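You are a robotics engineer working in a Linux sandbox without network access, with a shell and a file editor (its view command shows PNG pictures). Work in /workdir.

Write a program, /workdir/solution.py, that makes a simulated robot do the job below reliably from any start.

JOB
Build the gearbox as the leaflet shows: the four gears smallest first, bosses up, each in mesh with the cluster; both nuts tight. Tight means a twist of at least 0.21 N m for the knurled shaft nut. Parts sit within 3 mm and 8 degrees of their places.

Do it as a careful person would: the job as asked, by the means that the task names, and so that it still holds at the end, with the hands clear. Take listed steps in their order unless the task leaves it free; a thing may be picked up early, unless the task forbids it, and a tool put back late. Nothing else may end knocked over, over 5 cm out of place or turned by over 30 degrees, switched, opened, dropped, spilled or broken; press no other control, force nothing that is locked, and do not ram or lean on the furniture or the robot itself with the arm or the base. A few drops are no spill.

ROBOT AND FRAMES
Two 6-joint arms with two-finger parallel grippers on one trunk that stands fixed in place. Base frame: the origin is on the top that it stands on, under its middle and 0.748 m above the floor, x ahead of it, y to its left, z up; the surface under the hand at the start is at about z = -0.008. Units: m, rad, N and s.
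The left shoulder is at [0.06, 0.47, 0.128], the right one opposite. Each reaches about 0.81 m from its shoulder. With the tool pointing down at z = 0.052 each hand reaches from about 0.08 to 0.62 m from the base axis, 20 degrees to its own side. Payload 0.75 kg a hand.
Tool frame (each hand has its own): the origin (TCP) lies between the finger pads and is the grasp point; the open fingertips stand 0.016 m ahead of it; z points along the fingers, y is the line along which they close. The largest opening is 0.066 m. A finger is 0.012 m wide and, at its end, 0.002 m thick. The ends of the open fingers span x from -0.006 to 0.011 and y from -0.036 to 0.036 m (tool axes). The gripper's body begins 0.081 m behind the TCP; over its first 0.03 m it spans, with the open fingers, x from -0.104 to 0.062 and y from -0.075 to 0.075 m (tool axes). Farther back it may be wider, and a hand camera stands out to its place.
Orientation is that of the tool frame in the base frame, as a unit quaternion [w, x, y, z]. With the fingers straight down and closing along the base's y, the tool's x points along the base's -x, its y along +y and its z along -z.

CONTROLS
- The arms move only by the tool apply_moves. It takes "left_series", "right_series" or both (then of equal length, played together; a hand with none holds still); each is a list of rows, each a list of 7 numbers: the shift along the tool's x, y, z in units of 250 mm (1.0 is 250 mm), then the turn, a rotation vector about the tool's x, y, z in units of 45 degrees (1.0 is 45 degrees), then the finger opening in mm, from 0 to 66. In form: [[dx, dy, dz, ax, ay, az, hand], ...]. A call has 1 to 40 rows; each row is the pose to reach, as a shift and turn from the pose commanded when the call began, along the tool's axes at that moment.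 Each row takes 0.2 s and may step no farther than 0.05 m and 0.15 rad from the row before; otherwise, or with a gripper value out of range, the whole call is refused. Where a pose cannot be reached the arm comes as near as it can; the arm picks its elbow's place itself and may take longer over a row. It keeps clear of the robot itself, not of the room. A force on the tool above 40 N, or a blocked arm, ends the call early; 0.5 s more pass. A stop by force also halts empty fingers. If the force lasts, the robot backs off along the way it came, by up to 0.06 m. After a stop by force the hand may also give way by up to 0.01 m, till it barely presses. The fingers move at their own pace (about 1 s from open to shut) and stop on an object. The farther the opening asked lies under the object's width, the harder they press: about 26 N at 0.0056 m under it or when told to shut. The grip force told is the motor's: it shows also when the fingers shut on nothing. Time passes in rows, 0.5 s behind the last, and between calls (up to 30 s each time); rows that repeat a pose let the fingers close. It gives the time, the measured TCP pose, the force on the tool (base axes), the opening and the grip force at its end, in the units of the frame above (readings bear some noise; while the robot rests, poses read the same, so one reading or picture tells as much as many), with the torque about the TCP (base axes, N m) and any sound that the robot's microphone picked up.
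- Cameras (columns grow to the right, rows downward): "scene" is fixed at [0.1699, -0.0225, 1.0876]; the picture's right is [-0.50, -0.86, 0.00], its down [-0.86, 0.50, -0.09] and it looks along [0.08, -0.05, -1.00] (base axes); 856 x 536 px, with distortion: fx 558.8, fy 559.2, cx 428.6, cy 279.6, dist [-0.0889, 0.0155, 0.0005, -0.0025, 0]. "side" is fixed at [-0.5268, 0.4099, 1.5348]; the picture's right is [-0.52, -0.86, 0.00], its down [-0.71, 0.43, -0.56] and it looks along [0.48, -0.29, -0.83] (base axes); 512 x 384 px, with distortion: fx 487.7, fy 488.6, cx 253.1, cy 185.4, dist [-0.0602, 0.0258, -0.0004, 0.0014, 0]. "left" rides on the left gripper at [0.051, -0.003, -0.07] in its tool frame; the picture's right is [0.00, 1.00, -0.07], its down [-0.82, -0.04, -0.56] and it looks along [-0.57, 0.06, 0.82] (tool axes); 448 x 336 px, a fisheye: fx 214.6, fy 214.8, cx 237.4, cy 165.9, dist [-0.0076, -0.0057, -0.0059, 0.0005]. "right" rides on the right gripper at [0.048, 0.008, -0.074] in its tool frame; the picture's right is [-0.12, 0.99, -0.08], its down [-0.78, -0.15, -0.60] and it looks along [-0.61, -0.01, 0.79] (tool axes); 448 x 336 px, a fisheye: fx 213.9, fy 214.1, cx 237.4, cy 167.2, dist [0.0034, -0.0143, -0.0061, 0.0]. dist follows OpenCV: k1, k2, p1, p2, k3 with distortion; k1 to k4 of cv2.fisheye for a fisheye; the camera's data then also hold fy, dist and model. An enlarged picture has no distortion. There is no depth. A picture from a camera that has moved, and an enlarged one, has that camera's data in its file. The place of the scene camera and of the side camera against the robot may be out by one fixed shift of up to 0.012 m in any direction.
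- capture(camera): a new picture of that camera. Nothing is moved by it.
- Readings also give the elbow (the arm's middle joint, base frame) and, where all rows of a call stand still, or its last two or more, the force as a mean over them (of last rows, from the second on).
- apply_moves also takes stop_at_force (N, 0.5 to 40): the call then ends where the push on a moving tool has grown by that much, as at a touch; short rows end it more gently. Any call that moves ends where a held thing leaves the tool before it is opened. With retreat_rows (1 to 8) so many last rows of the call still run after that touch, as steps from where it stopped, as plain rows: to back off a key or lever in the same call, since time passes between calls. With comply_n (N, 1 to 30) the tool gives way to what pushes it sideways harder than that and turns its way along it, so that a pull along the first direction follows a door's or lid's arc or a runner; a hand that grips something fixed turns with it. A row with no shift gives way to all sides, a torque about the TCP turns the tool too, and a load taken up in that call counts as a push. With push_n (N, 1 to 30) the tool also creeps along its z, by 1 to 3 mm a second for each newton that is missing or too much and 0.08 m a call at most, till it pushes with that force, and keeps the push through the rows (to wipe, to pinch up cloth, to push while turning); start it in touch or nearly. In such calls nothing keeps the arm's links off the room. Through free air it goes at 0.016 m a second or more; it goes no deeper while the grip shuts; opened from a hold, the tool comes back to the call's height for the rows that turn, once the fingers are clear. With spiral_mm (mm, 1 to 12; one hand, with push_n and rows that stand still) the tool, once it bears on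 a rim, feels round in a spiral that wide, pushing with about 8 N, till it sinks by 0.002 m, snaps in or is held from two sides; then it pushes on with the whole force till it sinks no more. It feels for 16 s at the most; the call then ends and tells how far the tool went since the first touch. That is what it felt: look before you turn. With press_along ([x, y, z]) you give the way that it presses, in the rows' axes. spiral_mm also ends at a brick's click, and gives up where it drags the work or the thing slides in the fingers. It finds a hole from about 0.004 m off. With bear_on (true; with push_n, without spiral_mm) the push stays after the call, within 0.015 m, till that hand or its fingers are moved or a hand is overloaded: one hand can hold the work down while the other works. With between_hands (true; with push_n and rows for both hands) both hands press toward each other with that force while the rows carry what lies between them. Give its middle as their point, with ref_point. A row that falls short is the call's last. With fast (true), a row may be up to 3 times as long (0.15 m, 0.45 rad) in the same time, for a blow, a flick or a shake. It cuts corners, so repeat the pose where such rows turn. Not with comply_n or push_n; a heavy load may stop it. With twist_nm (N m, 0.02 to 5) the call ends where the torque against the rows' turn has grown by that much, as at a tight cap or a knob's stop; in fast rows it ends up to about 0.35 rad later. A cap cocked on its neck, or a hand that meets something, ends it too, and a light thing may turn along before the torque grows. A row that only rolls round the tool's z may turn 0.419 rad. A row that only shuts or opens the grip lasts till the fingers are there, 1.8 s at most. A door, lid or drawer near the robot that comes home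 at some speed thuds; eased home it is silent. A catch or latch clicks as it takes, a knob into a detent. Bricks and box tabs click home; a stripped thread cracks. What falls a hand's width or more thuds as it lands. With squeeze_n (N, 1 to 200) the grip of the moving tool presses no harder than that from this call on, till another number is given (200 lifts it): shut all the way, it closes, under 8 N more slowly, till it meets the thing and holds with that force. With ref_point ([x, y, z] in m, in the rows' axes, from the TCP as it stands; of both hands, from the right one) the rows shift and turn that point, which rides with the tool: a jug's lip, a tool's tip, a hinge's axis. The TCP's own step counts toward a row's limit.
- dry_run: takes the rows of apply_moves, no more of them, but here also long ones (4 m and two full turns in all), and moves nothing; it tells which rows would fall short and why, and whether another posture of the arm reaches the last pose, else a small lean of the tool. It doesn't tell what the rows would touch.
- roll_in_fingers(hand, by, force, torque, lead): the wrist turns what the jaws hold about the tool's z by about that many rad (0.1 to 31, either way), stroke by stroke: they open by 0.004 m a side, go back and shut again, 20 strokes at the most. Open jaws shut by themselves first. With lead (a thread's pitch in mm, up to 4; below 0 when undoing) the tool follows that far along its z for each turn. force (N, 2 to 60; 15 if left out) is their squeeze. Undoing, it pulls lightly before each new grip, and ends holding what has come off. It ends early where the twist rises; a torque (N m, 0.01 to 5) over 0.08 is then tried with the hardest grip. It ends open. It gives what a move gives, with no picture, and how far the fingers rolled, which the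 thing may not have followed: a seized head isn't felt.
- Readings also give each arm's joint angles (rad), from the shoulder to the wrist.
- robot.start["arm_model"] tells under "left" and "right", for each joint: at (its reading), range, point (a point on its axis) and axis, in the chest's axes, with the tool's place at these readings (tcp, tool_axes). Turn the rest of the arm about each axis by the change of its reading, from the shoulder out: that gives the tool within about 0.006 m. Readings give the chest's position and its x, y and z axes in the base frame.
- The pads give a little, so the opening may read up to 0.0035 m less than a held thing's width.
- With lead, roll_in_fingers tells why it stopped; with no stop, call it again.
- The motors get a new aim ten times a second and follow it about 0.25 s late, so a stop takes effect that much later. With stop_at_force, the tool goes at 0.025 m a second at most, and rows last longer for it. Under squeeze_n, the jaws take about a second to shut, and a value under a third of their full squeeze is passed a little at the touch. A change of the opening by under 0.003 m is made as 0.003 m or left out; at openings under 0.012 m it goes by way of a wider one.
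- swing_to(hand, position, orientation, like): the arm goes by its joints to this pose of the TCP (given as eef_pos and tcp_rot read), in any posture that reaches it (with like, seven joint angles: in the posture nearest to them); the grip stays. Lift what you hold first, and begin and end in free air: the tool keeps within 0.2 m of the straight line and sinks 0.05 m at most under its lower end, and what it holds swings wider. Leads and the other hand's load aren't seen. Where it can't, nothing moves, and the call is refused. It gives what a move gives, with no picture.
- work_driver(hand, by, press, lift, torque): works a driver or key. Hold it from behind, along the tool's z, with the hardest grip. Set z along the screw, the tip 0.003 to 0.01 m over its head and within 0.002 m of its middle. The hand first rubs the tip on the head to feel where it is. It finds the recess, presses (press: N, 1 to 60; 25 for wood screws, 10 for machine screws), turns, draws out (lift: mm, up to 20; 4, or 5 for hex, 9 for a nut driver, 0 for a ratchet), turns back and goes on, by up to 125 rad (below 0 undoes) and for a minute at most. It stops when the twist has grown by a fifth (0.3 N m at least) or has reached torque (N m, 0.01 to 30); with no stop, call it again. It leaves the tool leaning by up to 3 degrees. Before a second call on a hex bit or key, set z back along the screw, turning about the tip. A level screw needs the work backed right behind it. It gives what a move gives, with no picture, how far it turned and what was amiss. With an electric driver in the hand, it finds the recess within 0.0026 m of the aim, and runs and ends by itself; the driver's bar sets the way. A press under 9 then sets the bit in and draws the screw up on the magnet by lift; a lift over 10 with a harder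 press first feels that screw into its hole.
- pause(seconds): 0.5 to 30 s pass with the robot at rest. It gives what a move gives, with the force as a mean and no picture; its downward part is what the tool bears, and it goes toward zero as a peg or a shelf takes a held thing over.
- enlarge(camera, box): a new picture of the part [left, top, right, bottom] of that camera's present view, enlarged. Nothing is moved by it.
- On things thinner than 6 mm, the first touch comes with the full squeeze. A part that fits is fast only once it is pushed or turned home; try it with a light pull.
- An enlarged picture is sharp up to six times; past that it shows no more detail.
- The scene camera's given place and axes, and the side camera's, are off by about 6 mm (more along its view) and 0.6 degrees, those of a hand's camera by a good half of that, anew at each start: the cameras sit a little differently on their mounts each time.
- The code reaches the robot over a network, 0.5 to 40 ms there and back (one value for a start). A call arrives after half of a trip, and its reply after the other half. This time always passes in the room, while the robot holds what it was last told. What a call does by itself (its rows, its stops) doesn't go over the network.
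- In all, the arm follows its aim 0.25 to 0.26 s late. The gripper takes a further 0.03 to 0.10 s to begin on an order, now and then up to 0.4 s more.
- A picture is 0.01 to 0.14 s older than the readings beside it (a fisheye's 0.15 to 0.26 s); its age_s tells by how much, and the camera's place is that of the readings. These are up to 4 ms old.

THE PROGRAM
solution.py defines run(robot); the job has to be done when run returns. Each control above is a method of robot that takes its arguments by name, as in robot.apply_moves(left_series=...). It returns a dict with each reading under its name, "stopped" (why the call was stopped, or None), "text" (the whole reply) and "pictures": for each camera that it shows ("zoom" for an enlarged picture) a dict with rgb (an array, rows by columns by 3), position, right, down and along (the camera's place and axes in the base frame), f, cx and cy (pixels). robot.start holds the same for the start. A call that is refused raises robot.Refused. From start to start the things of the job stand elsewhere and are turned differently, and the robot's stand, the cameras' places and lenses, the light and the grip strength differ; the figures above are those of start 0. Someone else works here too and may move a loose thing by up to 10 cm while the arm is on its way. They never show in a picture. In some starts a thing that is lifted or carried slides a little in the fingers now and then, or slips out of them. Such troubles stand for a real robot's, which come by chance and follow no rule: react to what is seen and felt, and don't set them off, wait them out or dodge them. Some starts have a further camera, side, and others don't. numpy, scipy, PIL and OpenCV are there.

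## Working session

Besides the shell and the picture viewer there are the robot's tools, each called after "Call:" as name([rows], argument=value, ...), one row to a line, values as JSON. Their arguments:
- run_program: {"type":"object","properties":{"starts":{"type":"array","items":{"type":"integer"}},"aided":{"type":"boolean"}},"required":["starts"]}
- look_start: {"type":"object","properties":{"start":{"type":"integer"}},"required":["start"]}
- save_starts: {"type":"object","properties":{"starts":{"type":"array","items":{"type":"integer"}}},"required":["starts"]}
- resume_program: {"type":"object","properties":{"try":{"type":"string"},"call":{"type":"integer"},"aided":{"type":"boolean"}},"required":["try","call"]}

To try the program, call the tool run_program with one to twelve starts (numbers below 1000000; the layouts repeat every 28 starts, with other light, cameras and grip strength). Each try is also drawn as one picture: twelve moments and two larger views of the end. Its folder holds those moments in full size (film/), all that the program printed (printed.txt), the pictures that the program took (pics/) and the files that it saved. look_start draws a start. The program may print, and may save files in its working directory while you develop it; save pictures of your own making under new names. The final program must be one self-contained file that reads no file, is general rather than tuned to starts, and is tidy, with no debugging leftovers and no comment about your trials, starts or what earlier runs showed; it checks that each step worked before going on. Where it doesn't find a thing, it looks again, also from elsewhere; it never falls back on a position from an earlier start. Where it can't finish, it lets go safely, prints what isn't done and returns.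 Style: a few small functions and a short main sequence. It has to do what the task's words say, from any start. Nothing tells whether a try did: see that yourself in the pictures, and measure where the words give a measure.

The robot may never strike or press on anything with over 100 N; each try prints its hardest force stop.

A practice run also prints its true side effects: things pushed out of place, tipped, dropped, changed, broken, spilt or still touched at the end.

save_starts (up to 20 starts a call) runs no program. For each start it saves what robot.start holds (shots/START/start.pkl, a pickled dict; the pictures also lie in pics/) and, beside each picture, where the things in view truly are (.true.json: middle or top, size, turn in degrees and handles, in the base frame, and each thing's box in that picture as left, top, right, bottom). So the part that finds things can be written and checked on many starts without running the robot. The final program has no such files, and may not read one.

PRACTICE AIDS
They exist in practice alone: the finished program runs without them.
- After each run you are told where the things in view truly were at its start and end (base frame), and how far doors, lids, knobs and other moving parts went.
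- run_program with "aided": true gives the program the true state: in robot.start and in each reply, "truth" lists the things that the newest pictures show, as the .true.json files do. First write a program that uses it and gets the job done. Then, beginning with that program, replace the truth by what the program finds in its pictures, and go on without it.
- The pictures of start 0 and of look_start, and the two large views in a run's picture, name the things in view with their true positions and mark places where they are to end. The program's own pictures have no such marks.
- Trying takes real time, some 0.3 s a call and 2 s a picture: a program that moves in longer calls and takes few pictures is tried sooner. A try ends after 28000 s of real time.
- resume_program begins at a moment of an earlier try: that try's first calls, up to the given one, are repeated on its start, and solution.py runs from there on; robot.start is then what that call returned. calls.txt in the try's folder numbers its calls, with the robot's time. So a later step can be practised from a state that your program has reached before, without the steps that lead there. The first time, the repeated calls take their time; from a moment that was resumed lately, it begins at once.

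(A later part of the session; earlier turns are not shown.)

```bash
cd /workdir/dev && cat p5_job.py
```

```text
# ---------------------------------------------------------------- looking with the hands

SEATED = 2.5 * MM
SLANTS = [np.zeros(3)] + [level_way(way * DEG) * slant * DEG for slant in (12, 24) for way in range(0, 360, 45)]
LOOKOUTS = [(0.17, 0.08), (0.13, 0.25), (0.40, 0.10), (0.40, 0.32), (0.30, 0.50), (0.19, 0.63)]


def look_round(arm, place, radius):
    """Views of a place from three sides, taken high over it."""
    bearing, views = heading(place - arm.shoulder), []
    arm.opening = WIDE_OPEN
    for turn, tilt in ((-60, 10), (0, 0), (70, 10)):
        yaw = bearing + turn * DEG
        arm.travel(arm.lifted(pointing_down(place - 25 * MM * level_way(yaw), yaw, tilt * DEG)))
        views.append(arm.close_up(place, radius))
    return views


def look_out(kit, arm):
    """Views of the bench on an arm's own side."""
    views = []
    for x, y in LOOKOUTS:
        place = np.array([x, y * arm.outward, kit.bench.z])
        arm.travel(arm.lifted(pointing_down(place + UP * 0.22, heading(place - arm.shoulder), -10 * DEG)))
        views.append(arm.close_up(place, 0.17))
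    return views


def examine(kit, arm, shape, sighting):
    """The pose of a part, at some height along the line of a sighting and at some slant; None if it is not there."""
    lid = frame(UP * shape.height * kit.unit)
    top = sighting.pose @ lid
    highest = 130 if norm(gap(kit.plate, top)[:2]) < 0.1 else 45
    tops = [meet_level(sighting.eye, top[:3, 3] - sighting.eye, kit.bench.z + (shape.height + rise) * kit.unit)
            for rise in range(0, highest, 5)]
    views = look_round(arm, tops[len(tops) // 2], (shape.radius + 15 + highest / 3) * kit.unit)
    yaws = heading(top[:3, 0]) + (np.zeros(1) if shape.round else np.arange(-6, 7, 2) * DEG)
    best = best_of(search_together(views, shape, kit.unit, frame(place, slant) @ inv(lid), 6 * MM, 0.9 * MM, yaws)
                   .best(1 - 0.2 * norm(slant)) for place, slant in product(tops, SLANTS))
    fitted, _ = fit_edges(views, apply(inv(lid), shape.edges(kit.unit)), best.pose @ lid,
                          [2 * MM, 2 * MM, 3 * MM, 5 * DEG, 5 * DEG, 2 * DEG, 0])
    best.pose = fitted @ inv(lid)
    log('  examine', f'{best.score:.2f}', best.pose[:3, 3] * 1e3, best.pose[:2, 2] / DEG, [shot(f'examine{i}', v, apply(best.pose, shape.edges(kit.unit))) for i, v in enumerate(views)])  #D
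    if best.pose[2, 3] < kit.bench.z + 3.5 * MM:
        best.pose = frame([*best.pose[:2, 3], kit.bench.z], UP * heading(best.pose[:3, 0]))
    return best.pose if best.score > 0.47 and not mistaken(kit, views, shape, best.pose) else None


def mistaken(kit, views, shape, pose):
    """Whether another kind of part, on the bench or its holder, explains better what was taken for a small one."""
    eye, top, fits = views[0].pose[:3, 3], apply(pose, UP * shape.height * kit.unit), [(0.45, shape)]
    if shape.slant or not shape.small or kit.to_plate(top * [1, 1, 0] + UP * kit.bench.z) < 0:
        return False
    for rival, height in {(part.shape, height) for part in kit.parts for height in (0, part.holder)}:
        place = meet_level(eye, top - eye, kit.bench.z + (height + rival.height) * kit.unit)
        if abs(place[2] - top[2]) < 6 * MM:
            plane = frame(place - UP * rival.height * kit.unit)
            fits.append((search_together(views, rival.plain(), kit.unit, plane, 3 * MM, 0.4 * MM).best().score, rival))
    log('  rivals', [f'{s.radius}:{x:.2f}' for x, s in fits[1:]])  #D
    return max(fits, key=lambda fit: fit[0])[1] is not shape


def find_fallen(kit, arms, part):
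    """Looks where something has turned up, and notes the part's pose and shape if it has fallen over there."""
    shapes = [Fallen(part.shape, slant) for slant in np.arange(0, 140, 15) * DEG]
    for place in kit.newcomers(part):
        views = look_round(nearest(arms, place), place + UP * 10 * MM, (part.shape.radius + 35) * kit.unit)
        supports = [frame(place + UP * rise * kit.unit) for rise in ((0, 10, 22) if kit.to_plate(place) < 0 else [0])]
        best = best_of(search_together(views, shape, kit.unit, support @ frame(turn=UP * yaw) @ frame(-shape.middle * MM),
                                       18 * MM, 0.7 * MM).best()
                       for shape, support, yaw in product(shapes, supports, np.arange(0, 360, 8) * DEG))
        log('  fallen', f'{best.score:.2f} {best.shape.slant / DEG:.0f}', best.pose[:3, 3] * 1e3, [shot(f'fallen{i}', v, apply(best.pose, best.shape.seen_from(v, best.pose, kit.unit).edges(kit.unit))) for i, v in enumerate(views)])  #D
        if best.score > 0.37 and best.shape.slant > 35 * DEG:
            part.pose, part.shape = best.pose, best.shape
        if best.score > 0.55 or part.pose is not None:
            return


def find_standing(kit, arms, part):
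    """Examines what is most like a part: in the scene picture, and then in the views of each hand."""
    decoys = []
    for scout in (None, *arms):
        views = look_out(kit, scout) if scout else [kit.bench.view]
        for _ in range(3):
            sighting = kit.spot(part, views, (0, 20, 35) if scout else (0, 35, 70, 105), decoys)
            log('  candidate', f'{sighting.score:.2f}', sighting.pose[:3, 3] * 1e3)  #D
            if sighting.score < 0.28:
                break
            part.pose = examine(kit, nearest(arms, sighting.pose[:3, 3]), part.shape, sighting)
            if part.pose is not None:
                return
            decoys.append(sighting.pose)
    raise Setback('it is nowhere to be seen')


def find(kit, arms, part):
    for arm in arms:
        arm.park()
    part.shape = part.shape.standing()
    kit.bench.photograph()
    kit.map_clutter()
    if part.shape.drums and part.lost_at is not None:
        find_fallen(kit, arms, part)
    if part.pose is None:
        find_standing(kit, arms, part)
    kit.claim(part)


def inspect(kit, arm, part):
    """Measures the place of a part under the hand."""
    view = arm.close_up(apply(part.pose, UP * part.shape.height / 2 * kit.unit), part.shape.radius * kit.unit + 15 * MM)
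    shape = part.shape.plain().seen_from(view, part.pose, kit.unit)
    yaws = [0] if shape.round else np.arange(-20, 21, 2) * DEG
    sighting = Search(view, shape, kit.unit, part.pose, 15 * MM, 0.5 * MM, yaws).best()
    edges = shape.edges(kit.unit)
    fitted, _ = fit_edges([view], edges, sighting.pose, [MM, MM, 0, 0, 0, 2 * DEG, 0])
    log('  inspect', f'{sighting.score:.2f}', gap(part.pose, fitted)[:2] * 1e3, shot('inspect', view, apply(fitted, edges)))  #D
    if sighting.score < (0.33 if part.shape.slant else 0.44) or mistaken(kit, [view], part.shape, fitted):
        part.lose()
        raise Setback('it is not where it was seen')
    part.pose = fitted
    if part.shape is NUT and hub_shows(view, kit.unit, fitted):
        part.shape = Fallen(NUT, np.pi)
        raise Setback('it lies upside down')


def behind_fingers(arm, view, points):
    """Which points the fingers hide in a hand's view."""
    eye, points = apply(inv(arm.pose), view.pose[:3, 3]), apply(inv(arm.pose), points)
    hidden = np.zeros(len(points), bool)
    for side, depth in product((-1, 1), (0, 3 * MM, 6 * MM, 15 * MM, 30 * MM)):
        share = (side * (arm.width / 2 + depth) - eye[1]) / (points[:, 1] - eye[1] + 1e-9)
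        x, _, z = (eye + share[:, None] * (points - eye)).T
        back = FINGERTIP + MM - z
        hidden |= (0 < share) & (share < 1.05) & (back > max(0, 2 * depth - 12 * MM)) & (abs(x - 3 * MM) < 6 * MM + back / 4)
    return hidden


def sense_grip(kit, grip, part):
    """The pose of the held part in the tool frame."""
    arm, shape, upright = grip.arm, part.shape.plain(), frame(turn=UP * grip.yaw)
    feel(kit, arm, part.shape)
    meant = arm.pose @ inv(grip.tool(kit, part.shape, upright)) @ upright
    view = arm.close_up(apply(meant, UP * (shape.height * 0.7 - 2) * kit.unit), (shape.radius + 9) * kit.unit)
    shape, pivot = shape.seen_from(view, meant, kit.unit), frame(UP * (shape.height - 4) * kit.unit)
    sway = 12 if part.shape in (CLUSTER, BRIDGE) else 0
    sighting = best_of(Search(view, shape, kit.unit, meant @ pivot @ frame(UP * slide * MM, (0, lean * DEG, 0)) @ inv(pivot),
                              np.array([9, 3]) * MM, (0.6 if sway else 0.35) * MM).best(1 - abs(slide) / 150)
                       for slide in np.arange(-9, 5, 3 if sway else 1.5) for lean in np.arange(-sway, sway + 1, 1.5))
    edges = shape.edges(kit.unit)
    edges = edges[~behind_fingers(arm, view, apply(sighting.pose, edges[:, 0]))]
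    fitted, _ = fit_edges([view], apply(inv(pivot), edges), sighting.pose @ pivot,
                          [2 * MM, 1 * MM, 2 * MM, sway / 24 * DEG, sway / 4 * DEG, 2 * DEG, 0])
    pose = fitted @ inv(pivot)
    log('  held', f'{sighting.score:.2f} w {(arm.width - shape.width * kit.unit) * 1e3:.1f}', (untwist(inv(meant) @ pose) * [1e3, 1e3, 1e3, 57.3, 57.3, 57.3])[:5 if sway else 3], shot('held', view, apply(pose, edges)))  #D
    if sighting.score < 0.3:
        raise Setback('it sits askew in the fingers')
    return inv(arm.pose) @ pose @ frame(turn=UP * -untwist(inv(meant) @ pose)[5] * shape.round)


def sense_plate(kit, arm, view, screen=None, radius=0.0):
    """By how much the plate seems shifted to an arm in its present posture; a held disc may screen a part of it."""
    top = kit.on_shaft(0, STUD_TOP)
    edges = apply(kit.plate, LANDMARKS * kit.unit)
    edges, eye = edges[~behind_fingers(arm, view, edges[:, 0])], view.pose[:3, 3]
    if screen is not None:
        edges = edges[norm(meet_level(eye, edges[:, 0] - eye, screen[2]) - screen, axis=1) > radius]
    edges = apply(inv(top), edges)
    fitted, _ = fit_edges([view], edges, top, [0.4 * MM, 0.4 * MM, 0.4 * MM, 0.1 * DEG, 0.1 * DEG, 0.1 * DEG, 0])
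    log('  plate', gap(top, fitted)[:3] * 1e3, shot('plate', view, apply(fitted, edges)))  #D
    return fitted @ inv(top)


def spot_on_shaft(kit, view, part):
    """The sighting of a part that is level or, failing that, cocked anywhere on its shaft; None if it is not there."""
    seat = kit.on_shaft(part.shaft, part.seat)
    shape, rises = part.shape.plain().seen_from(view, seat, kit.unit), np.arange(0, STUD_TOP + 3 - part.seat, 3)
    if part.shape is SHIM and ring_shows(view, kit.unit, seat, BOSS_RING, 2 * MM) > 0.5:
        return None
    for slants in (SLANTS[:1], SLANTS):
        sighting = best_of(Search(view, shape, kit.unit, seat @ frame(UP * rise * kit.unit, slant), 4 * MM, 0.6 * MM)
                           .best(1 - rise / 400 - 0.2 * norm(slant)) for rise, slant in product(rises, slants))
        log('  on shaft', f'{sighting.score:.2f}', shot('seat', view, apply(sighting.pose, shape.edges(kit.unit))))  #D
        if sighting.score > (0.38 if part.shape.bossed or part.shape is NUT else 0.26):
            return sighting
    return None


def sense_seat(kit, part):
    """Looks at a part on its shaft from the side, and notes its pose. Tells whether it sits on its seat."""
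    grip, arm, seat = part.grip, part.grip.arm, kit.on_shaft(part.shaft, part.seat)
    back = level_way(grip.yaw) * (55 - 70 * np.sin(grip.tilt)) * MM
    arm.opening = WIDE_OPEN
    arm.travel(arm.lifted(pointing_down(seat[:3, 3] - back, grip.yaw, grip.tilt)))
    shift = sense_plate(kit, arm, arm.picture())
    view = arm.close_up(kit.on_shaft(part.shaft, (part.seat + STUD_TOP) / 2)[:3, 3], 70 * MM)
    view.pose = inv(shift) @ view.pose
    sighting = spot_on_shaft(kit, view, part)
    if not sighting:
        part.pose = seat
        part.lose()
        raise Setback('it is not on its shaft')
    ray, meant = (apply(pose, UP * part.shape.height * kit.unit) - sighting.eye for pose in (sighting.pose, seat))
    miss = ray * norm(meant[:2]) / norm(ray[:2]) - meant
    log('  seat', f'{sighting.score:.2f}', miss * 1e3)  #D
    part.pose = raised(seat, miss[2])
    return norm(miss) < SEATED * (1.6 if part.shape in (WASHER, COLLAR, NUT) else 1)


# ---------------------------------------------------------------- handling

def feel(kit, arm, shape):
    if abs(arm.width - shape.width * kit.unit + 1.3 * MM) > 2.7 * MM:
        raise Setback('it is not between the fingers')


def take_hold(kit, grip, part):
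    arm, shape = grip.arm, part.shape
    too_deep = max(0, kit.bench.z - 3 * MM - part.pose[2, 3] - shape.tips * kit.unit)
    tool = raised(grip.tool(kit, shape, part.pose), too_deep)
    arm.grip(grip.opening(kit, shape))
    clearance = (shape.height - shape.tips + 6) * kit.unit
    arm.descend(frame((part.pose[:3, 2] - UP) * clearance) @ arm.above(tool, clearance), 1.7 * MM)
    if shape.tips < 0:
        arm.move(tool, stride=0.006, touching=True)
    else:
        arm.descend(tool, 1.7 * MM)
    log('  at grip', gap(arm.pose, tool)[:3] * 1e3)  #D
    arm.grip(0)
    if shape is NUT and not grip.tilt and arm.width > shape.width * kit.unit - 1.8 * MM:
        arm.grip(grip.opening(kit, shape))  # caught by two ridges, it would turn in the fingers
        arm.roll(np.pi / 8)
        arm.grip(0)
    if not (grip.skew and arm.holding):
        feel(kit, arm, shape)


def let_go(kit, arm):
    """Opens the fingers a little and draws the hand up, clear of the studs where it is near them."""
    arm.grip(min(max(arm.width, 20 * MM) + 12 * MM, WIDE_OPEN) if arm.opening == 0 else arm.opening)
    arm.hanging = 0
    to_top = gap(arm.pose, kit.on_shaft(0, STUD_TOP + 35))
    arm.move(arm.above(arm.pose, max(to_top[2], 5 * MM) if norm(to_top[:2]) < 60 * MM else HOVER), stride=0.02)


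def pick_up(kit, grip, part):
    arm, part.grip, part.tried = grip.arm, grip, (*part.tried, grip)
    arm.opening = WIDE_OPEN
    arm.travel(arm.above(grip.tool(kit, part.shape, part.pose), HOVER))
    inspect(kit, arm, part)
    take_hold(kit, grip, part)
    part.pose, part.tried, arm.hanging = None, (), max(0, part.shape.standing().tips) * kit.unit
    arm.move(arm.above(arm.pose, HOVER))


def set_down(kit, grip, part, spot):
    arm, tool = grip.arm, grip.tool(kit, part.shape, spot)
    tool = raised(tool, max(0, -part.shape.tips) * kit.unit)
    arm.travel(raised(tool, HOVER))
    arm.descend(raised(tool, 14 * MM), 3 * MM)
    arm.move(raised(tool, -2 * MM), stride=0.005, touching=True)
    part.pose = frame(spot[:3, 3], UP * yaw_of(tool))
    let_go(kit, arm)


def set_upright(kit, arms, part):
    """Takes a fallen part with the hand leaning one way, and sets it down with the hand leaning the other way."""
    grip = easiest_take(kit, arms, part, Kit.around)
    log('upright', f'{grip.cost:.0f}', grip.arm.side, np.array([grip.tilt, grip.yaw, grip.righting(part.shape, part.pose)]) / DEG)  #D
    if grip.cost == np.inf:
        raise Setback('it is out of reach')
    turned = replace(grip, tilt=grip.tilt + grip.righting(part.shape, part.pose))
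    pick_up(kit, grip, part)
    part.grip, part.shape = turned, part.shape.standing()
    set_down(kit, *way_aside(kit, part))
    part.lose()


def sink(arm, held, seat, goal, shape):
    """Lowers the held part along its shaft to a height over its seat. Tells whether it got there.

    Where it catches it is lifted a little and turned by part of a tooth, and, unless it is teeth that catch, jiggled.
    Pressing down drives the hand away from its shoulder, so the aim lies a little inward.
    """
    def at(height, aside=(0, 0, 0)):
        return frame(aside + UP * max(height, goal - 3 * MM)) @ seat @ inv(held)

    catches, inward = 0, level_way(heading(arm.shoulder - seat[:3, 3])) * MM
    while True:
        height = gap(seat, arm.pose @ held)[2]
        if height < goal + (2.2 if shape.bossed or shape is NUT else 2.2 + min(catches, 3)) * MM:
            return True
        if catches == 14:
            return False
        arm.move(at(height - 11 * MM, 0.4 * inward), stride=0.006, touching=True)
        offset = gap(seat, arm.pose @ held)[:3]
        log('  sink', f'{max(height * 1e3 - 11, goal * 1e3 - 3):.0f}', offset * 1e3, '' if offset[2] < max(goal + 2.2 * MM, height - 3.5 * MM) else 'caught')  #D
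        if offset[2] < height - 9 * MM:
            seat = frame(np.r_[offset[:2] * max(0, 1 - 2 * MM / norm(offset[:2])), 0]) @ seat
        if offset[2] < max(goal + 2.2 * MM, height - 3.5 * MM):
            continue
        catches, height, asides = catches + 1, offset[2], [np.zeros(3)]
        if shape.bossed:
            seat = seat @ frame(turn=UP * (0.38 if catches % 3 else -0.62) * 2 * np.pi / shape.teeth[1])
        if height > 9 * MM or not shape.bossed:
            star = [level_way(catches + corner * 6 * np.pi / 7) * (1.5 + (catches - 1) % 3) * MM for corner in range(7)]
            asides = 1.2 * inward + (asides + star + asides)
        arm.move(at(height + 6 * MM), *(at(height - 6 * MM, aside) for aside in asides), stride=0.003, touching=True)
        log('  hop', gap(seat, arm.pose @ held)[:3] * 1e3)  #D


def slide_down(kit, part, held, seat):
    """Takes a part that is held on or over its shaft as far down as the hand can follow, and lets it go."""
    arm = part.grip.arm
    lowest = THREAD_TOP if part.shape is NUT else lowest_hold(part) + (6 if part.shape is SHIM else 0)
    if not sink(arm, held, seat, (lowest - part.seat) * kit.unit, part.shape):
        raise Setback('it catches on its shaft')
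    if part.shape is NUT:
        arm.roll(STROKE / 2 - max(0, arm.rolled), 0.25, twist_nm=0.15)
    let_go(kit, arm)


def thread_on(kit, grip, part):
    arm, tool = grip.arm, grip.tool(kit, part.shape, kit.on_shaft(part.shaft, STUD_TOP))
    arm.travel(raised(tool, 20 * MM))
    part.grip, part.threaded = grip, True
    held = sense_grip(kit, grip, part)
    shift = sense_plate(kit, arm, arm.picture(), apply(arm.pose @ held, UP * 5 * MM), (part.shape.radius + 4) * kit.unit)
    top = frame((shift @ kit.on_shaft(part.shaft, STUD_TOP))[:3, 3], UP * yaw_of(tool))
    arm.descend(raised(top, 6 * MM) @ inv(held), 0.9 * MM, held[:3, 3])
    slide_down(kit, part, held, raised(top, (part.seat - STUD_TOP) * kit.unit))


def reseat(kit, part):
    """Grips a part that stands too high on its shaft and takes it farther down."""
    arm, tool = part.grip.arm, part.grip.tool(kit, part.shape, kit.on_shaft(part.shaft, STUD_TOP))
    if gap(part.pose, kit.on_shaft(part.shaft, lowest_hold(part)))[2] > SEATED:
        raise Setback('it is off its seat, and too low to be gripped')
    arm.travel(raised(tool, 15 * MM))
    take_hold(kit, part.grip, part)
    standing = frame(part.pose[:3, 3], UP * yaw_of(tool))
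    seat = frame(kit.on_shaft(part.shaft, part.seat)[:3, 3], UP * yaw_of(tool))
    slide_down(kit, part, inv(arm.pose) @ standing, seat)


STROKE = 4.4
TIGHT = 0.27


def pinch_axis(kit, arm, tips, width, roll, squeeze):
    """Closes the fingers round a place on a shaft's axis, with the last joint at a given angle."""
    def centred():
        return pointing_down(tips[:3, 3], yaw_of(arm.pose)) @ frame((-0.7 * MM, 0, -FINGERTIP))

    arm.grip(width * kit.unit + 18 * MM)
    for rolled in (False, True, True, True):
        if norm(gap(arm.pose, centred())[:3] * [1, 1, 0.7]) > (1.6 if rolled else 4) * MM:
            arm.move(centred(), stride=0.01)
        if not rolled:
            arm.roll(roll - arm.rolled)
    log('  pinch', gap(arm.pose, centred())[:3] * 1e3)  #D
    arm.grip(0, squeeze)


def over_shaft(kit, arms, part):
    top = kit.on_shaft(part.shaft, STUD_TOP + 35)[:3, 3]
    arm = nearest(arms, top)
    arm.travel(pointing_down(top, heading(top - arm.shoulder)))
    return arm


def square_up(kit, arms, part):
    """Pinches a ring from two sides. That frees a cocked collar, and centres the shim on the boss that it lies on."""
    arm, height = over_shaft(kit, arms, part), gap(kit.plate, part.pose)[2] / kit.unit
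    tips, squeeze = (part.seat - 4, 10) if part.shape is SHIM else (max(height, lowest_hold(part) + 2), 200)
    for roll in (-0.8, 0.8):
        pinch_axis(kit, arm, kit.on_shaft(part.shaft, tips), part.shape.width, roll, squeeze)
    let_go(kit, arm)


def screw_down(kit, arms, part):
    """Runs a nut down with a light grip; where it stalls, turns it slowly with the hardest grip until it is tight."""
    arm, tips, stalled = over_shaft(kit, arms, part), kit.on_shaft(part.shaft, part.seat + 6), False
    for _ in range(18):
        pinch_axis(kit, arm, tips, NUT.width, -0.6 if stalled else -STROKE / 2, 200 if stalled else 15)
        feel(kit, arm, NUT)
        if stalled and all('torque' in arm.roll(angle, 0.03, twist_nm=TIGHT) for angle in (1.0, 0.6)):
            part.tight = True
            break
        stalled = not stalled and bool(arm.roll(STROKE, 0.25, twist_nm=0.15))
        log('  stroke', f'{arm.rolled:.1f} w {arm.width * 1e3:.1f}', gap(tips, arm.pose)[:2] * 1e3)  #D
    log('  tight', f'{arm.rolled:.2f} w {arm.width * 1e3:.1f}', gap(tips, arm.pose)[:2] * 1e3, arm.robot.last[arm.side + '_ft_torque'], arm.robot.last[arm.side + '_finger_force'])  #D
    let_go(kit, arm)


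# ---------------------------------------------------------------- the job

def make_room(kit, arms, part):
    """Moves a part aside if the gears would box it in before its turn comes. Tells whether it can stay where it is."""
    if part.pose is None or part.shape.slant:
        return True
    now, later = (easiest_take(kit, arms, part, obstacles) for obstacles in (Kit.around, Kit.built_before))
    log('room', part.name, f'{now.cost:.0f} {later.cost:.0f}', now.arm.side, np.array([now.tilt, now.yaw]) / DEG)  #D
    if later.cost <= now.cost + RELAY_COST:
        return True
    pick_up(kit, now, part)
    set_down(kit, *way_aside(kit, part))
    return False


def advance(kit, arms, part):
    """Takes the next step with a part. Tells whether it is seen to be in its place."""
    if part.threaded:
        if sense_seat(kit, part) and (part.tight or part.shape is not NUT):
            return True
        if part.shape is NUT:
            screw_down(kit, arms, part)
        elif part.shape in (COLLAR, SHIM):
            square_up(kit, arms, part)
        else:
            reseat(kit, part)
    elif part.pose is None:
        find(kit, arms, part)
    elif part.shape.slant:
        set_upright(kit, arms, part)
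    else:
        take, deliver, spot = plan(kit, arms, part)
        pick_up(kit, take, part)
        if spot is None:
            thread_on(kit, deliver, part)
        else:
            set_down(kit, deliver, part, spot)
    return False


def free_hand(kit, arm, part):
    """After a setback: sets a part that hangs in the hand down on a free spot; anything else is let go where it is."""
    arm.grip(0)
    depth = gap(arm.pose, kit.on_shaft(part.shaft, STUD_TOP))[2] if part.threaded else -np.inf
    well_on = depth + part.shape.tips * kit.unit > 0
    on_bare_shaft = depth > -FINGERTIP and arm.width < part.shape.width * kit.unit - 5 * MM
    if arm.holding and part.pose is None and not (well_on or on_bare_shaft):
        part.threaded = False
        set_down(kit, *way_aside(kit, part))
        return
    if not part.threaded:
        part.pose, part.lost_at = None, frame([*arm.pose[:2, 3], kit.bench.z])
    let_go(kit, arm)


def persevere(task, kit, arms, part):
    """Takes a task's steps with a part until it is done, and starts afresh from where it is after each setback."""
    setbacks = []
    for step in range(25):
        try:
            for arm in arms:
                if arm.opening == 0:
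                    free_hand(kit, arm, part)
            if step > 20 or len(setbacks) > 7:
                break
            if task(kit, arms, part):
                return
        except (Setback, kit.bench.robot.Refused) as setback:
            setbacks.append(str(setback))
            log('SETBACK', str(setback)[:70], [arm.pose[:3, 3] * 1e3 for arm in arms if not arm.parked])  #D
    raise Setback(': '.join([f'the {part.name} could not be put in its place', *setbacks[-1:]]))


def survey(bench, arms):
    """Calibrates the arms and finds the plate and the parts."""
    for arm in arms:
        arm.park()
    bench.photograph()
    calibrate(bench, arms)
    kit = Kit(bench)
    kit.spot_plate()
    kit.measure_plate(look_round(nearest(arms, kit.plate[:3, 3]), kit.on_shaft(0, 70)[:3, 3], 0.1))
    kit.spot_parts()
    kit.map_clutter()
    return kit


def run(robot):
    robot = Rec(robot)  #D
    bench = Bench(robot)
    arms = left, right = Arm(robot, 'left', bench), Arm(robot, 'right', bench)
    left.other, right.other = right, left
    missing = [part.name for part in leaflet_order()]
    try:
        kit = survey(bench, arms)
        checkpoint('survey', kit, arms)  #D
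        for part in kit.parts:
            with suppress(Setback):
                persevere(make_room, kit, arms, part)
        for part in kit.parts:
            checkpoint(part.name, kit, arms)  #D
            persevere(advance, kit, arms, part)
            missing.remove(part.name)
        print('The gearbox is built.')
    except (Setback, robot.Refused) as setback:
        print(f'Stopped: {setback}. Not done: {", ".join(missing)}.')
    for arm in arms * 3:
        with suppress(Setback, robot.Refused):
            arm.park()
    log('END', missing, robot.clock, __import__('resource').getrusage(0).ru_maxrss // 1024, 'MB'); robot.capture(camera='scene')  #D
```

```bash
cd /workdir/dev && cat p3_sight.py
```

```text
# ---------------------------------------------------------------- shapes, and how they are found in pictures

def loop(z, radius, straight=(0, 0), middle=(0, 0)):
    """The short edges, as pairs of points, that make up a level circle or a box with rounded corners."""
    angles = (np.arange(97) + 0.5) * np.pi / 48
    way = np.c_[np.cos(angles), np.sin(angles)]
    corners = np.c_[way * radius + np.sign(way) * straight + middle, np.full(97, z)]
    length = np.r_[0, np.cumsum(norm(np.diff(corners, axis=0), axis=1))]
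    marks = np.linspace(0, length[-1], int(length[-1] / 2) + 40)
    points = np.transpose([np.interp(marks, length, column) for column in corners.T])
    return np.stack([points[:-1], points[1:]], 1)


def flanks(z, count, radius):
    """The edges of a ring of teeth where they cross the pitch circle."""
    angles = (np.arange(2 * count) + 0.5) * np.pi / count
    way = np.c_[np.cos(angles), np.sin(angles), 0 * angles]
    return np.stack([way * (radius - 0.5), way * (radius + 0.5)], 1) + UP * z


@dataclass(eq=False)
class Shape:
    """A kind of thing, in millimetres at the kit's nominal size, about the middle of its underside."""
    loops: list
    radius: float
    height: float
    width: float = 0       # where the fingers hold it
    tips: float = 0        # and how high their tips then are
    teeth: tuple = ()      # height, count, pitch radius
    feet: tuple = ()       # lower edges of its walls, running with the outside on their right
    round: bool = True
    drums: tuple = ()      # for a part that can fall over: bottom, top, bore and radius of each step
    slant: float = 0       # by how much it has fallen over

    @property
    def small(self):
        """Small parts are plain rings, which can be taken for each other or for a gear's boss."""
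        return self.radius < 19

    @property
    def bossed(self):
        return self.loops is BOSS

    def standing(self):
        return self

    def seen_from(self, view, pose, unit):
        """The shape with those of its lower edges that face the camera."""
        eye = apply(inv(pose), view.pose[:3, 3]) / unit
        facing = [foot[np.cross(eye - foot[:, 0], foot[:, 1] - foot[:, 0])[:, 2] > 0] for foot in self.feet]
        return replace(self, loops=self.loops + facing, feet=())

    def plain(self):
        """The shape for slanting views, in which a gear's boss is a surer mark than its teeth."""
        return replace(self, teeth=(), radius=20) if self.bossed else self

    def edges(self, unit):
        return np.concatenate(self.loops + ([flanks(*self.teeth)] if self.teeth else [])) * unit


class Fallen(Shape):
    """A part that has fallen over towards +x, about the place of its support that lies under its grip."""

    def __init__(self, upright, slant):
        self.rims = np.concatenate([loop(z, radius) for drum in upright.drums for z in drum[:2] for radius in drum[2:]])
        fall = frame(turn=(0, slant, 0)) @ frame(-UP * (upright.tips + 5))
        points = apply(fall, self.rims[:, 0])
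        low, high = points.min(0), points.max(0)
        self.upright, self.fall, self.middle = upright, raised(fall, -low[2]), (low + high) * [0.5, 0, 0]
        super().__init__([], abs(points[:, :2]).max(), high[2] - low[2], upright.width, min(-low[2] - 5, 7),
                         round=slant == np.pi, slant=slant)

    def standing(self):
        return self.upright

    def seen_from(self, view, pose, unit):
        """Its outline, cast along the line of sight on the level of its middle."""
        eye = apply(inv(pose), view.pose[:3, 3]) / unit
        sight = eye - self.middle - UP * self.height / 2
        towards, drums = sight @ self.fall[:3, :3] / norm(sight), self.upright.drums
        side = level_way(heading(towards) + np.pi / 2)
        walls = [side * flank + np.outer([z, z + 1], UP) for bottom, top, _, radius in drums
                 for flank in (-radius, radius) for z in np.arange(bottom, top - 0.9)]
        edges = np.concatenate([self.rims, walls])
        along, rays = edges[:, 1] - edges[:, 0], edges[:, :1] + np.outer(np.arange(1, self.upright.height), towards)
        hidden, off_axis = abs(along @ towards) > 0.8 * norm(along, axis=1), norm(rays[..., :2], axis=2)
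        for bottom, top, _, radius in drums:
            hidden |= ((bottom < rays[..., 2]) & (rays[..., 2] < top) & (off_axis < radius - 0.1)).any(1)
        outline = meet_level(eye, apply(self.fall, edges[~hidden]) - eye, self.height / 2)
        return Shape([outline.round(3)], self.radius, self.height, round=self.round)


def ring(bore, radius, height, tips, *feet, drums=()):
    return Shape([loop(height, bore), loop(height, radius)], radius, height, 2 * radius, tips, feet=feet, drums=drums)


def gear(count):
    return Shape(BOSS, count + 2, 18, 38.4, 10, (8.5, count, count))


BOSS_RING, NUT_HUB = 13.1, 10
BOSS = [loop(17.7, 9.95), loop(18.2, BOSS_RING), loop(18.2, 16.85), loop(17.7, 18.8)]
WASHER = ring(6.1, 14, 3, -6, loop(0.3, 14), loop(0.3, 6.1)[:, ::-1])
SHIM = ring(10.3, 18, 3, -6, loop(0.3, 18), loop(0.3, 10.3)[:, ::-1])
COLLAR = ring(9.85, 13.5, 14, 2, loop(0.6, 13.5), drums=[(0, 14, 9.85, 13.5)])
NUT = ring(5.3, 13.8, 14, 2, loop(2.5, 13.8), drums=[(0, 2.5, 5.3, NUT_HUB), (2.5, 14, 5.3, 13.8)])
CLUSTER = Shape([loop(86, 5.9), loop(86, 8.2)], 44, 86, 18.3, 77, (7.3, 55, 42.6))
BRIDGE = Shape([loop(12, 1, (47, 15)), loop(12, 5.9, middle=(30, 0)), loop(12, 5.9, middle=(-30, 0))],
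               51, 12, 32, 2, feet=(loop(0, 1, (47, 15)),), round=False)
THIN, THICK, THREAD_TOP, STUD_TOP = 30, -30, 132, 136.7
STUDS = [loop(STUD_TOP, 4.05, middle=(shaft, 0)) for shaft in (THIN, THICK)]
SHAFTS = Shape(STUDS + [loop(108.5, 9.5, middle=(THICK, 0)), loop(111.5, 7.6, middle=(THICK, 0))], 40, STUD_TOP)
PLATE = Shape([loop(10, 1, (118.5, 68), (-2.2, 0)), loop(21, 30.5, (53, 24), (-2, 0))], 141, 22, round=False)
BOLTS = [loop(11.9, 8.4, middle=bolt) for bolt in product((-108.4, 104.5), (-56.25, 56.25))]
LANDMARKS = np.concatenate(PLATE.loops[:1] + BOLTS + STUDS)


def edge_field(colour):
    """Each cell's edge direction as a complex number with the angle doubled, so that light and dark may swap."""
    smooth = blur(colour, 0.7)
    slope = (cv2.Sobel(smooth, -1, 0, 1) + 1j * cv2.Sobel(smooth, -1, 1, 0)) / 8
    strength = np.sqrt((abs(slope) ** 2).mean(2)) + 1e-6
    return (slope ** 2).mean(2) / (strength * (strength + 0.04))


def correlate(field, cells, weights):
    """For each cell of a field, the weighted mean of the field at the given offsets from it."""
    half = int(abs(cells).max()) + 2
    kernel = np.zeros((2 * half + 1,) * 2, np.float32)
    for corner in product((0, 1), repeat=2):
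        near = np.floor(cells).astype(int) + corner
        np.add.at(kernel, tuple((near + half).T), weights * np.prod(1 - abs(near - cells), 1) / len(cells))
    return cv2.filter2D(field.astype(np.float32), -1, kernel, borderType=cv2.BORDER_CONSTANT)


@dataclass
class Sighting:
    score: float
    pose: np.ndarray
    eye: np.ndarray
    shape: Shape


def best_of(sightings):
    return max(sightings, key=lambda sighting: sighting.score)


class Search:
    """How well a shape would fit a view at each place near the origin of a plane, standing on that plane."""

    def __init__(self, view, shape, unit, plane, reach, pitch, yaws=(0,)):
        self.view, self.shape, self.unit, self.plane, self.pitch = view, shape, unit, plane, pitch
        half = np.ceil((np.ones(2) * reach + shape.radius * unit) / pitch + 2) * pitch
        self.places = level_grid(-half, half, 0, pitch)
        self.score, self.yaw = self.match_loops(shape.loops or shape.seen_from(view, plane, unit).loops, yaws)
        if shape.teeth:
            wave = self.match_teeth(*shape.teeth)
            self.score, self.yaw = 0.5 * self.score + 0.8 * abs(wave), np.angle(wave) / shape.teeth[1]
        self.score[(abs(self.places[..., :2]) > reach).any(-1)] = 0

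    def level(self, z):
        return self.view.flatten(apply(self.plane, self.places + UP * z * self.unit))

    def match_loops(self, loops, yaws):
        edges, levels = np.concatenate(loops), []
        for z in np.unique(edges[:, 0, 2]):
            colour, seen = self.level(z)
            levels.append((edge_field(colour) * seen, edges[edges[:, 0, 2] == z] @ [1, 1j, 0]))
        best, best_yaw = -1, 0
        for yaw in yaws:
            score = 0
            for field, ends in levels:
                ends = ends * np.exp(1j * yaw) * self.unit / self.pitch
                middles, normals = ends.mean(1), -np.exp(2j * np.angle(ends[:, 1] - ends[:, 0])) * len(ends) / len(edges)
                cells = np.c_[middles.real, middles.imag]
                score = score + correlate(field.real, cells, normals.real) + correlate(field.imag, cells, normals.imag)
            best, best_yaw = np.maximum(score, best), np.where(score > best, yaw, best_yaw)
        return best, best_yaw

    def match_teeth(self, z, count, radius):
        colour, seen = self.level(z)
        grey = colour.mean(2)
        stripes = np.tanh((grey - blur(grey, 2 * MM / self.pitch)) / 0.08) * seen
        angles = np.arange(12 * count) * np.pi / (6 * count)
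        cells = np.c_[np.cos(angles), np.sin(angles)] * radius * self.unit / self.pitch
        return correlate(stripes, cells, np.cos(count * angles)) + 1j * correlate(stripes, cells, np.sin(count * angles))

    def apart(self, pose, height):
        """For each place, how far the shape's top would be seen from the top of a thing of that pose and height."""
        eye, top = apply(inv(self.plane), [self.view.pose[:3, 3], apply(pose, UP * height * self.unit)])
        return norm((self.places - meet_level(eye, top - eye, self.shape.height * self.unit))[..., :2], axis=-1)

    def best(self, weight=1.0):
        score = self.score * weight
        cell = np.unravel_index(score.argmax(), score.shape)
        pose = self.plane @ frame(self.places[cell], UP * self.yaw[cell])
        return Sighting(score[cell], pose, self.view.pose[:3, 3], self.shape)


def search_together(views, *arguments):
    """A search in which several views have to agree."""
    searches = [Search(view, *arguments) for view in views]
    searches[0].score = np.mean([search.score for search in searches], axis=0)
    return searches[0]


def ring_shows(view, unit, pose, radius, reach):
    """How clearly a circle shows about a place within reach of a pose's origin."""
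    return Search(view, Shape([loop(0, radius)], radius + 1, 0), unit, pose, reach, reach / 4).best().score


def hub_shows(view, unit, pose):
    """Whether a nut has the hub of its underside on top; a reflection on its face would show beside the hub too."""
    rim, face = (ring_shows(view, unit, raised(pose, 13.5 * unit), radius, 1.1 * MM) for radius in (NUT_HUB, 7.8))
    log('  hub', f'{rim:.2f} {face:.2f}')  #D
    return rim - face / 2 > 0.24


def trace(view, edges, reach):
    """Looks across each edge for its image. Returns the pixels found, and normals as long as each find is sure."""
    ends = view.project(edges)
    middles, along = ends.mean(1), ends[:, 1] - ends[:, 0]
    normals = along[:, ::-1] * [1, -1] / norm(along, axis=1, keepdims=True)
    offsets = np.arange(-2 * reach, 2 * reach + 0.1, 0.2)
    profiles = sample(blur(view.colour, 0.6), middles[:, None] + normals[:, None] * offsets[:, None])
    slope = norm(np.gradient(cv2.GaussianBlur(profiles, (15, 1), 2.5), 0.2, axis=1), axis=2)
    peak = np.pad((slope[:, 1:-1] > slope[:, :-2]) & (slope[:, 1:-1] >= slope[:, 2:]), ((0, 0), (1, 1)))
    sureness = peak * slope / (slope + 12) * np.exp(-0.5 * (offsets / reach) ** 2) * (view.margin(middles) > 2)[:, None]
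    return middles + normals * offsets[sureness.argmax(1), None], normals * sureness.max(1)[:, None]


def fit_edges(views, edges, guess, spread, start=None):
    """Fits a thing's edges to views. spread: how far its pose, in its own axes, and its size may be off the guess."""
    def placed(x, points):
        return apply(guess @ twist(x), points * (1 + x[6]))

    def errors(x):
        points = placed(x, edges.mean(1))
        return np.concatenate([((view.project(points) - pixels) * normals).sum(1)
                               for view, (pixels, normals) in zip(views, traces)])[:, None] / 0.5

    x = np.r_[untwist(inv(guess) @ (guess if start is None else start)), 0]
    for reach in (4, 3, 2, 1.5, 1.5):
        traces = [trace(view, placed(x, edges), reach) for view in views]
        x = robust_fit(errors, np.array(spread) + 1e-6, (reach, reach * 0.7), x)
    return guess @ twist(x), 1 + x[6]
```

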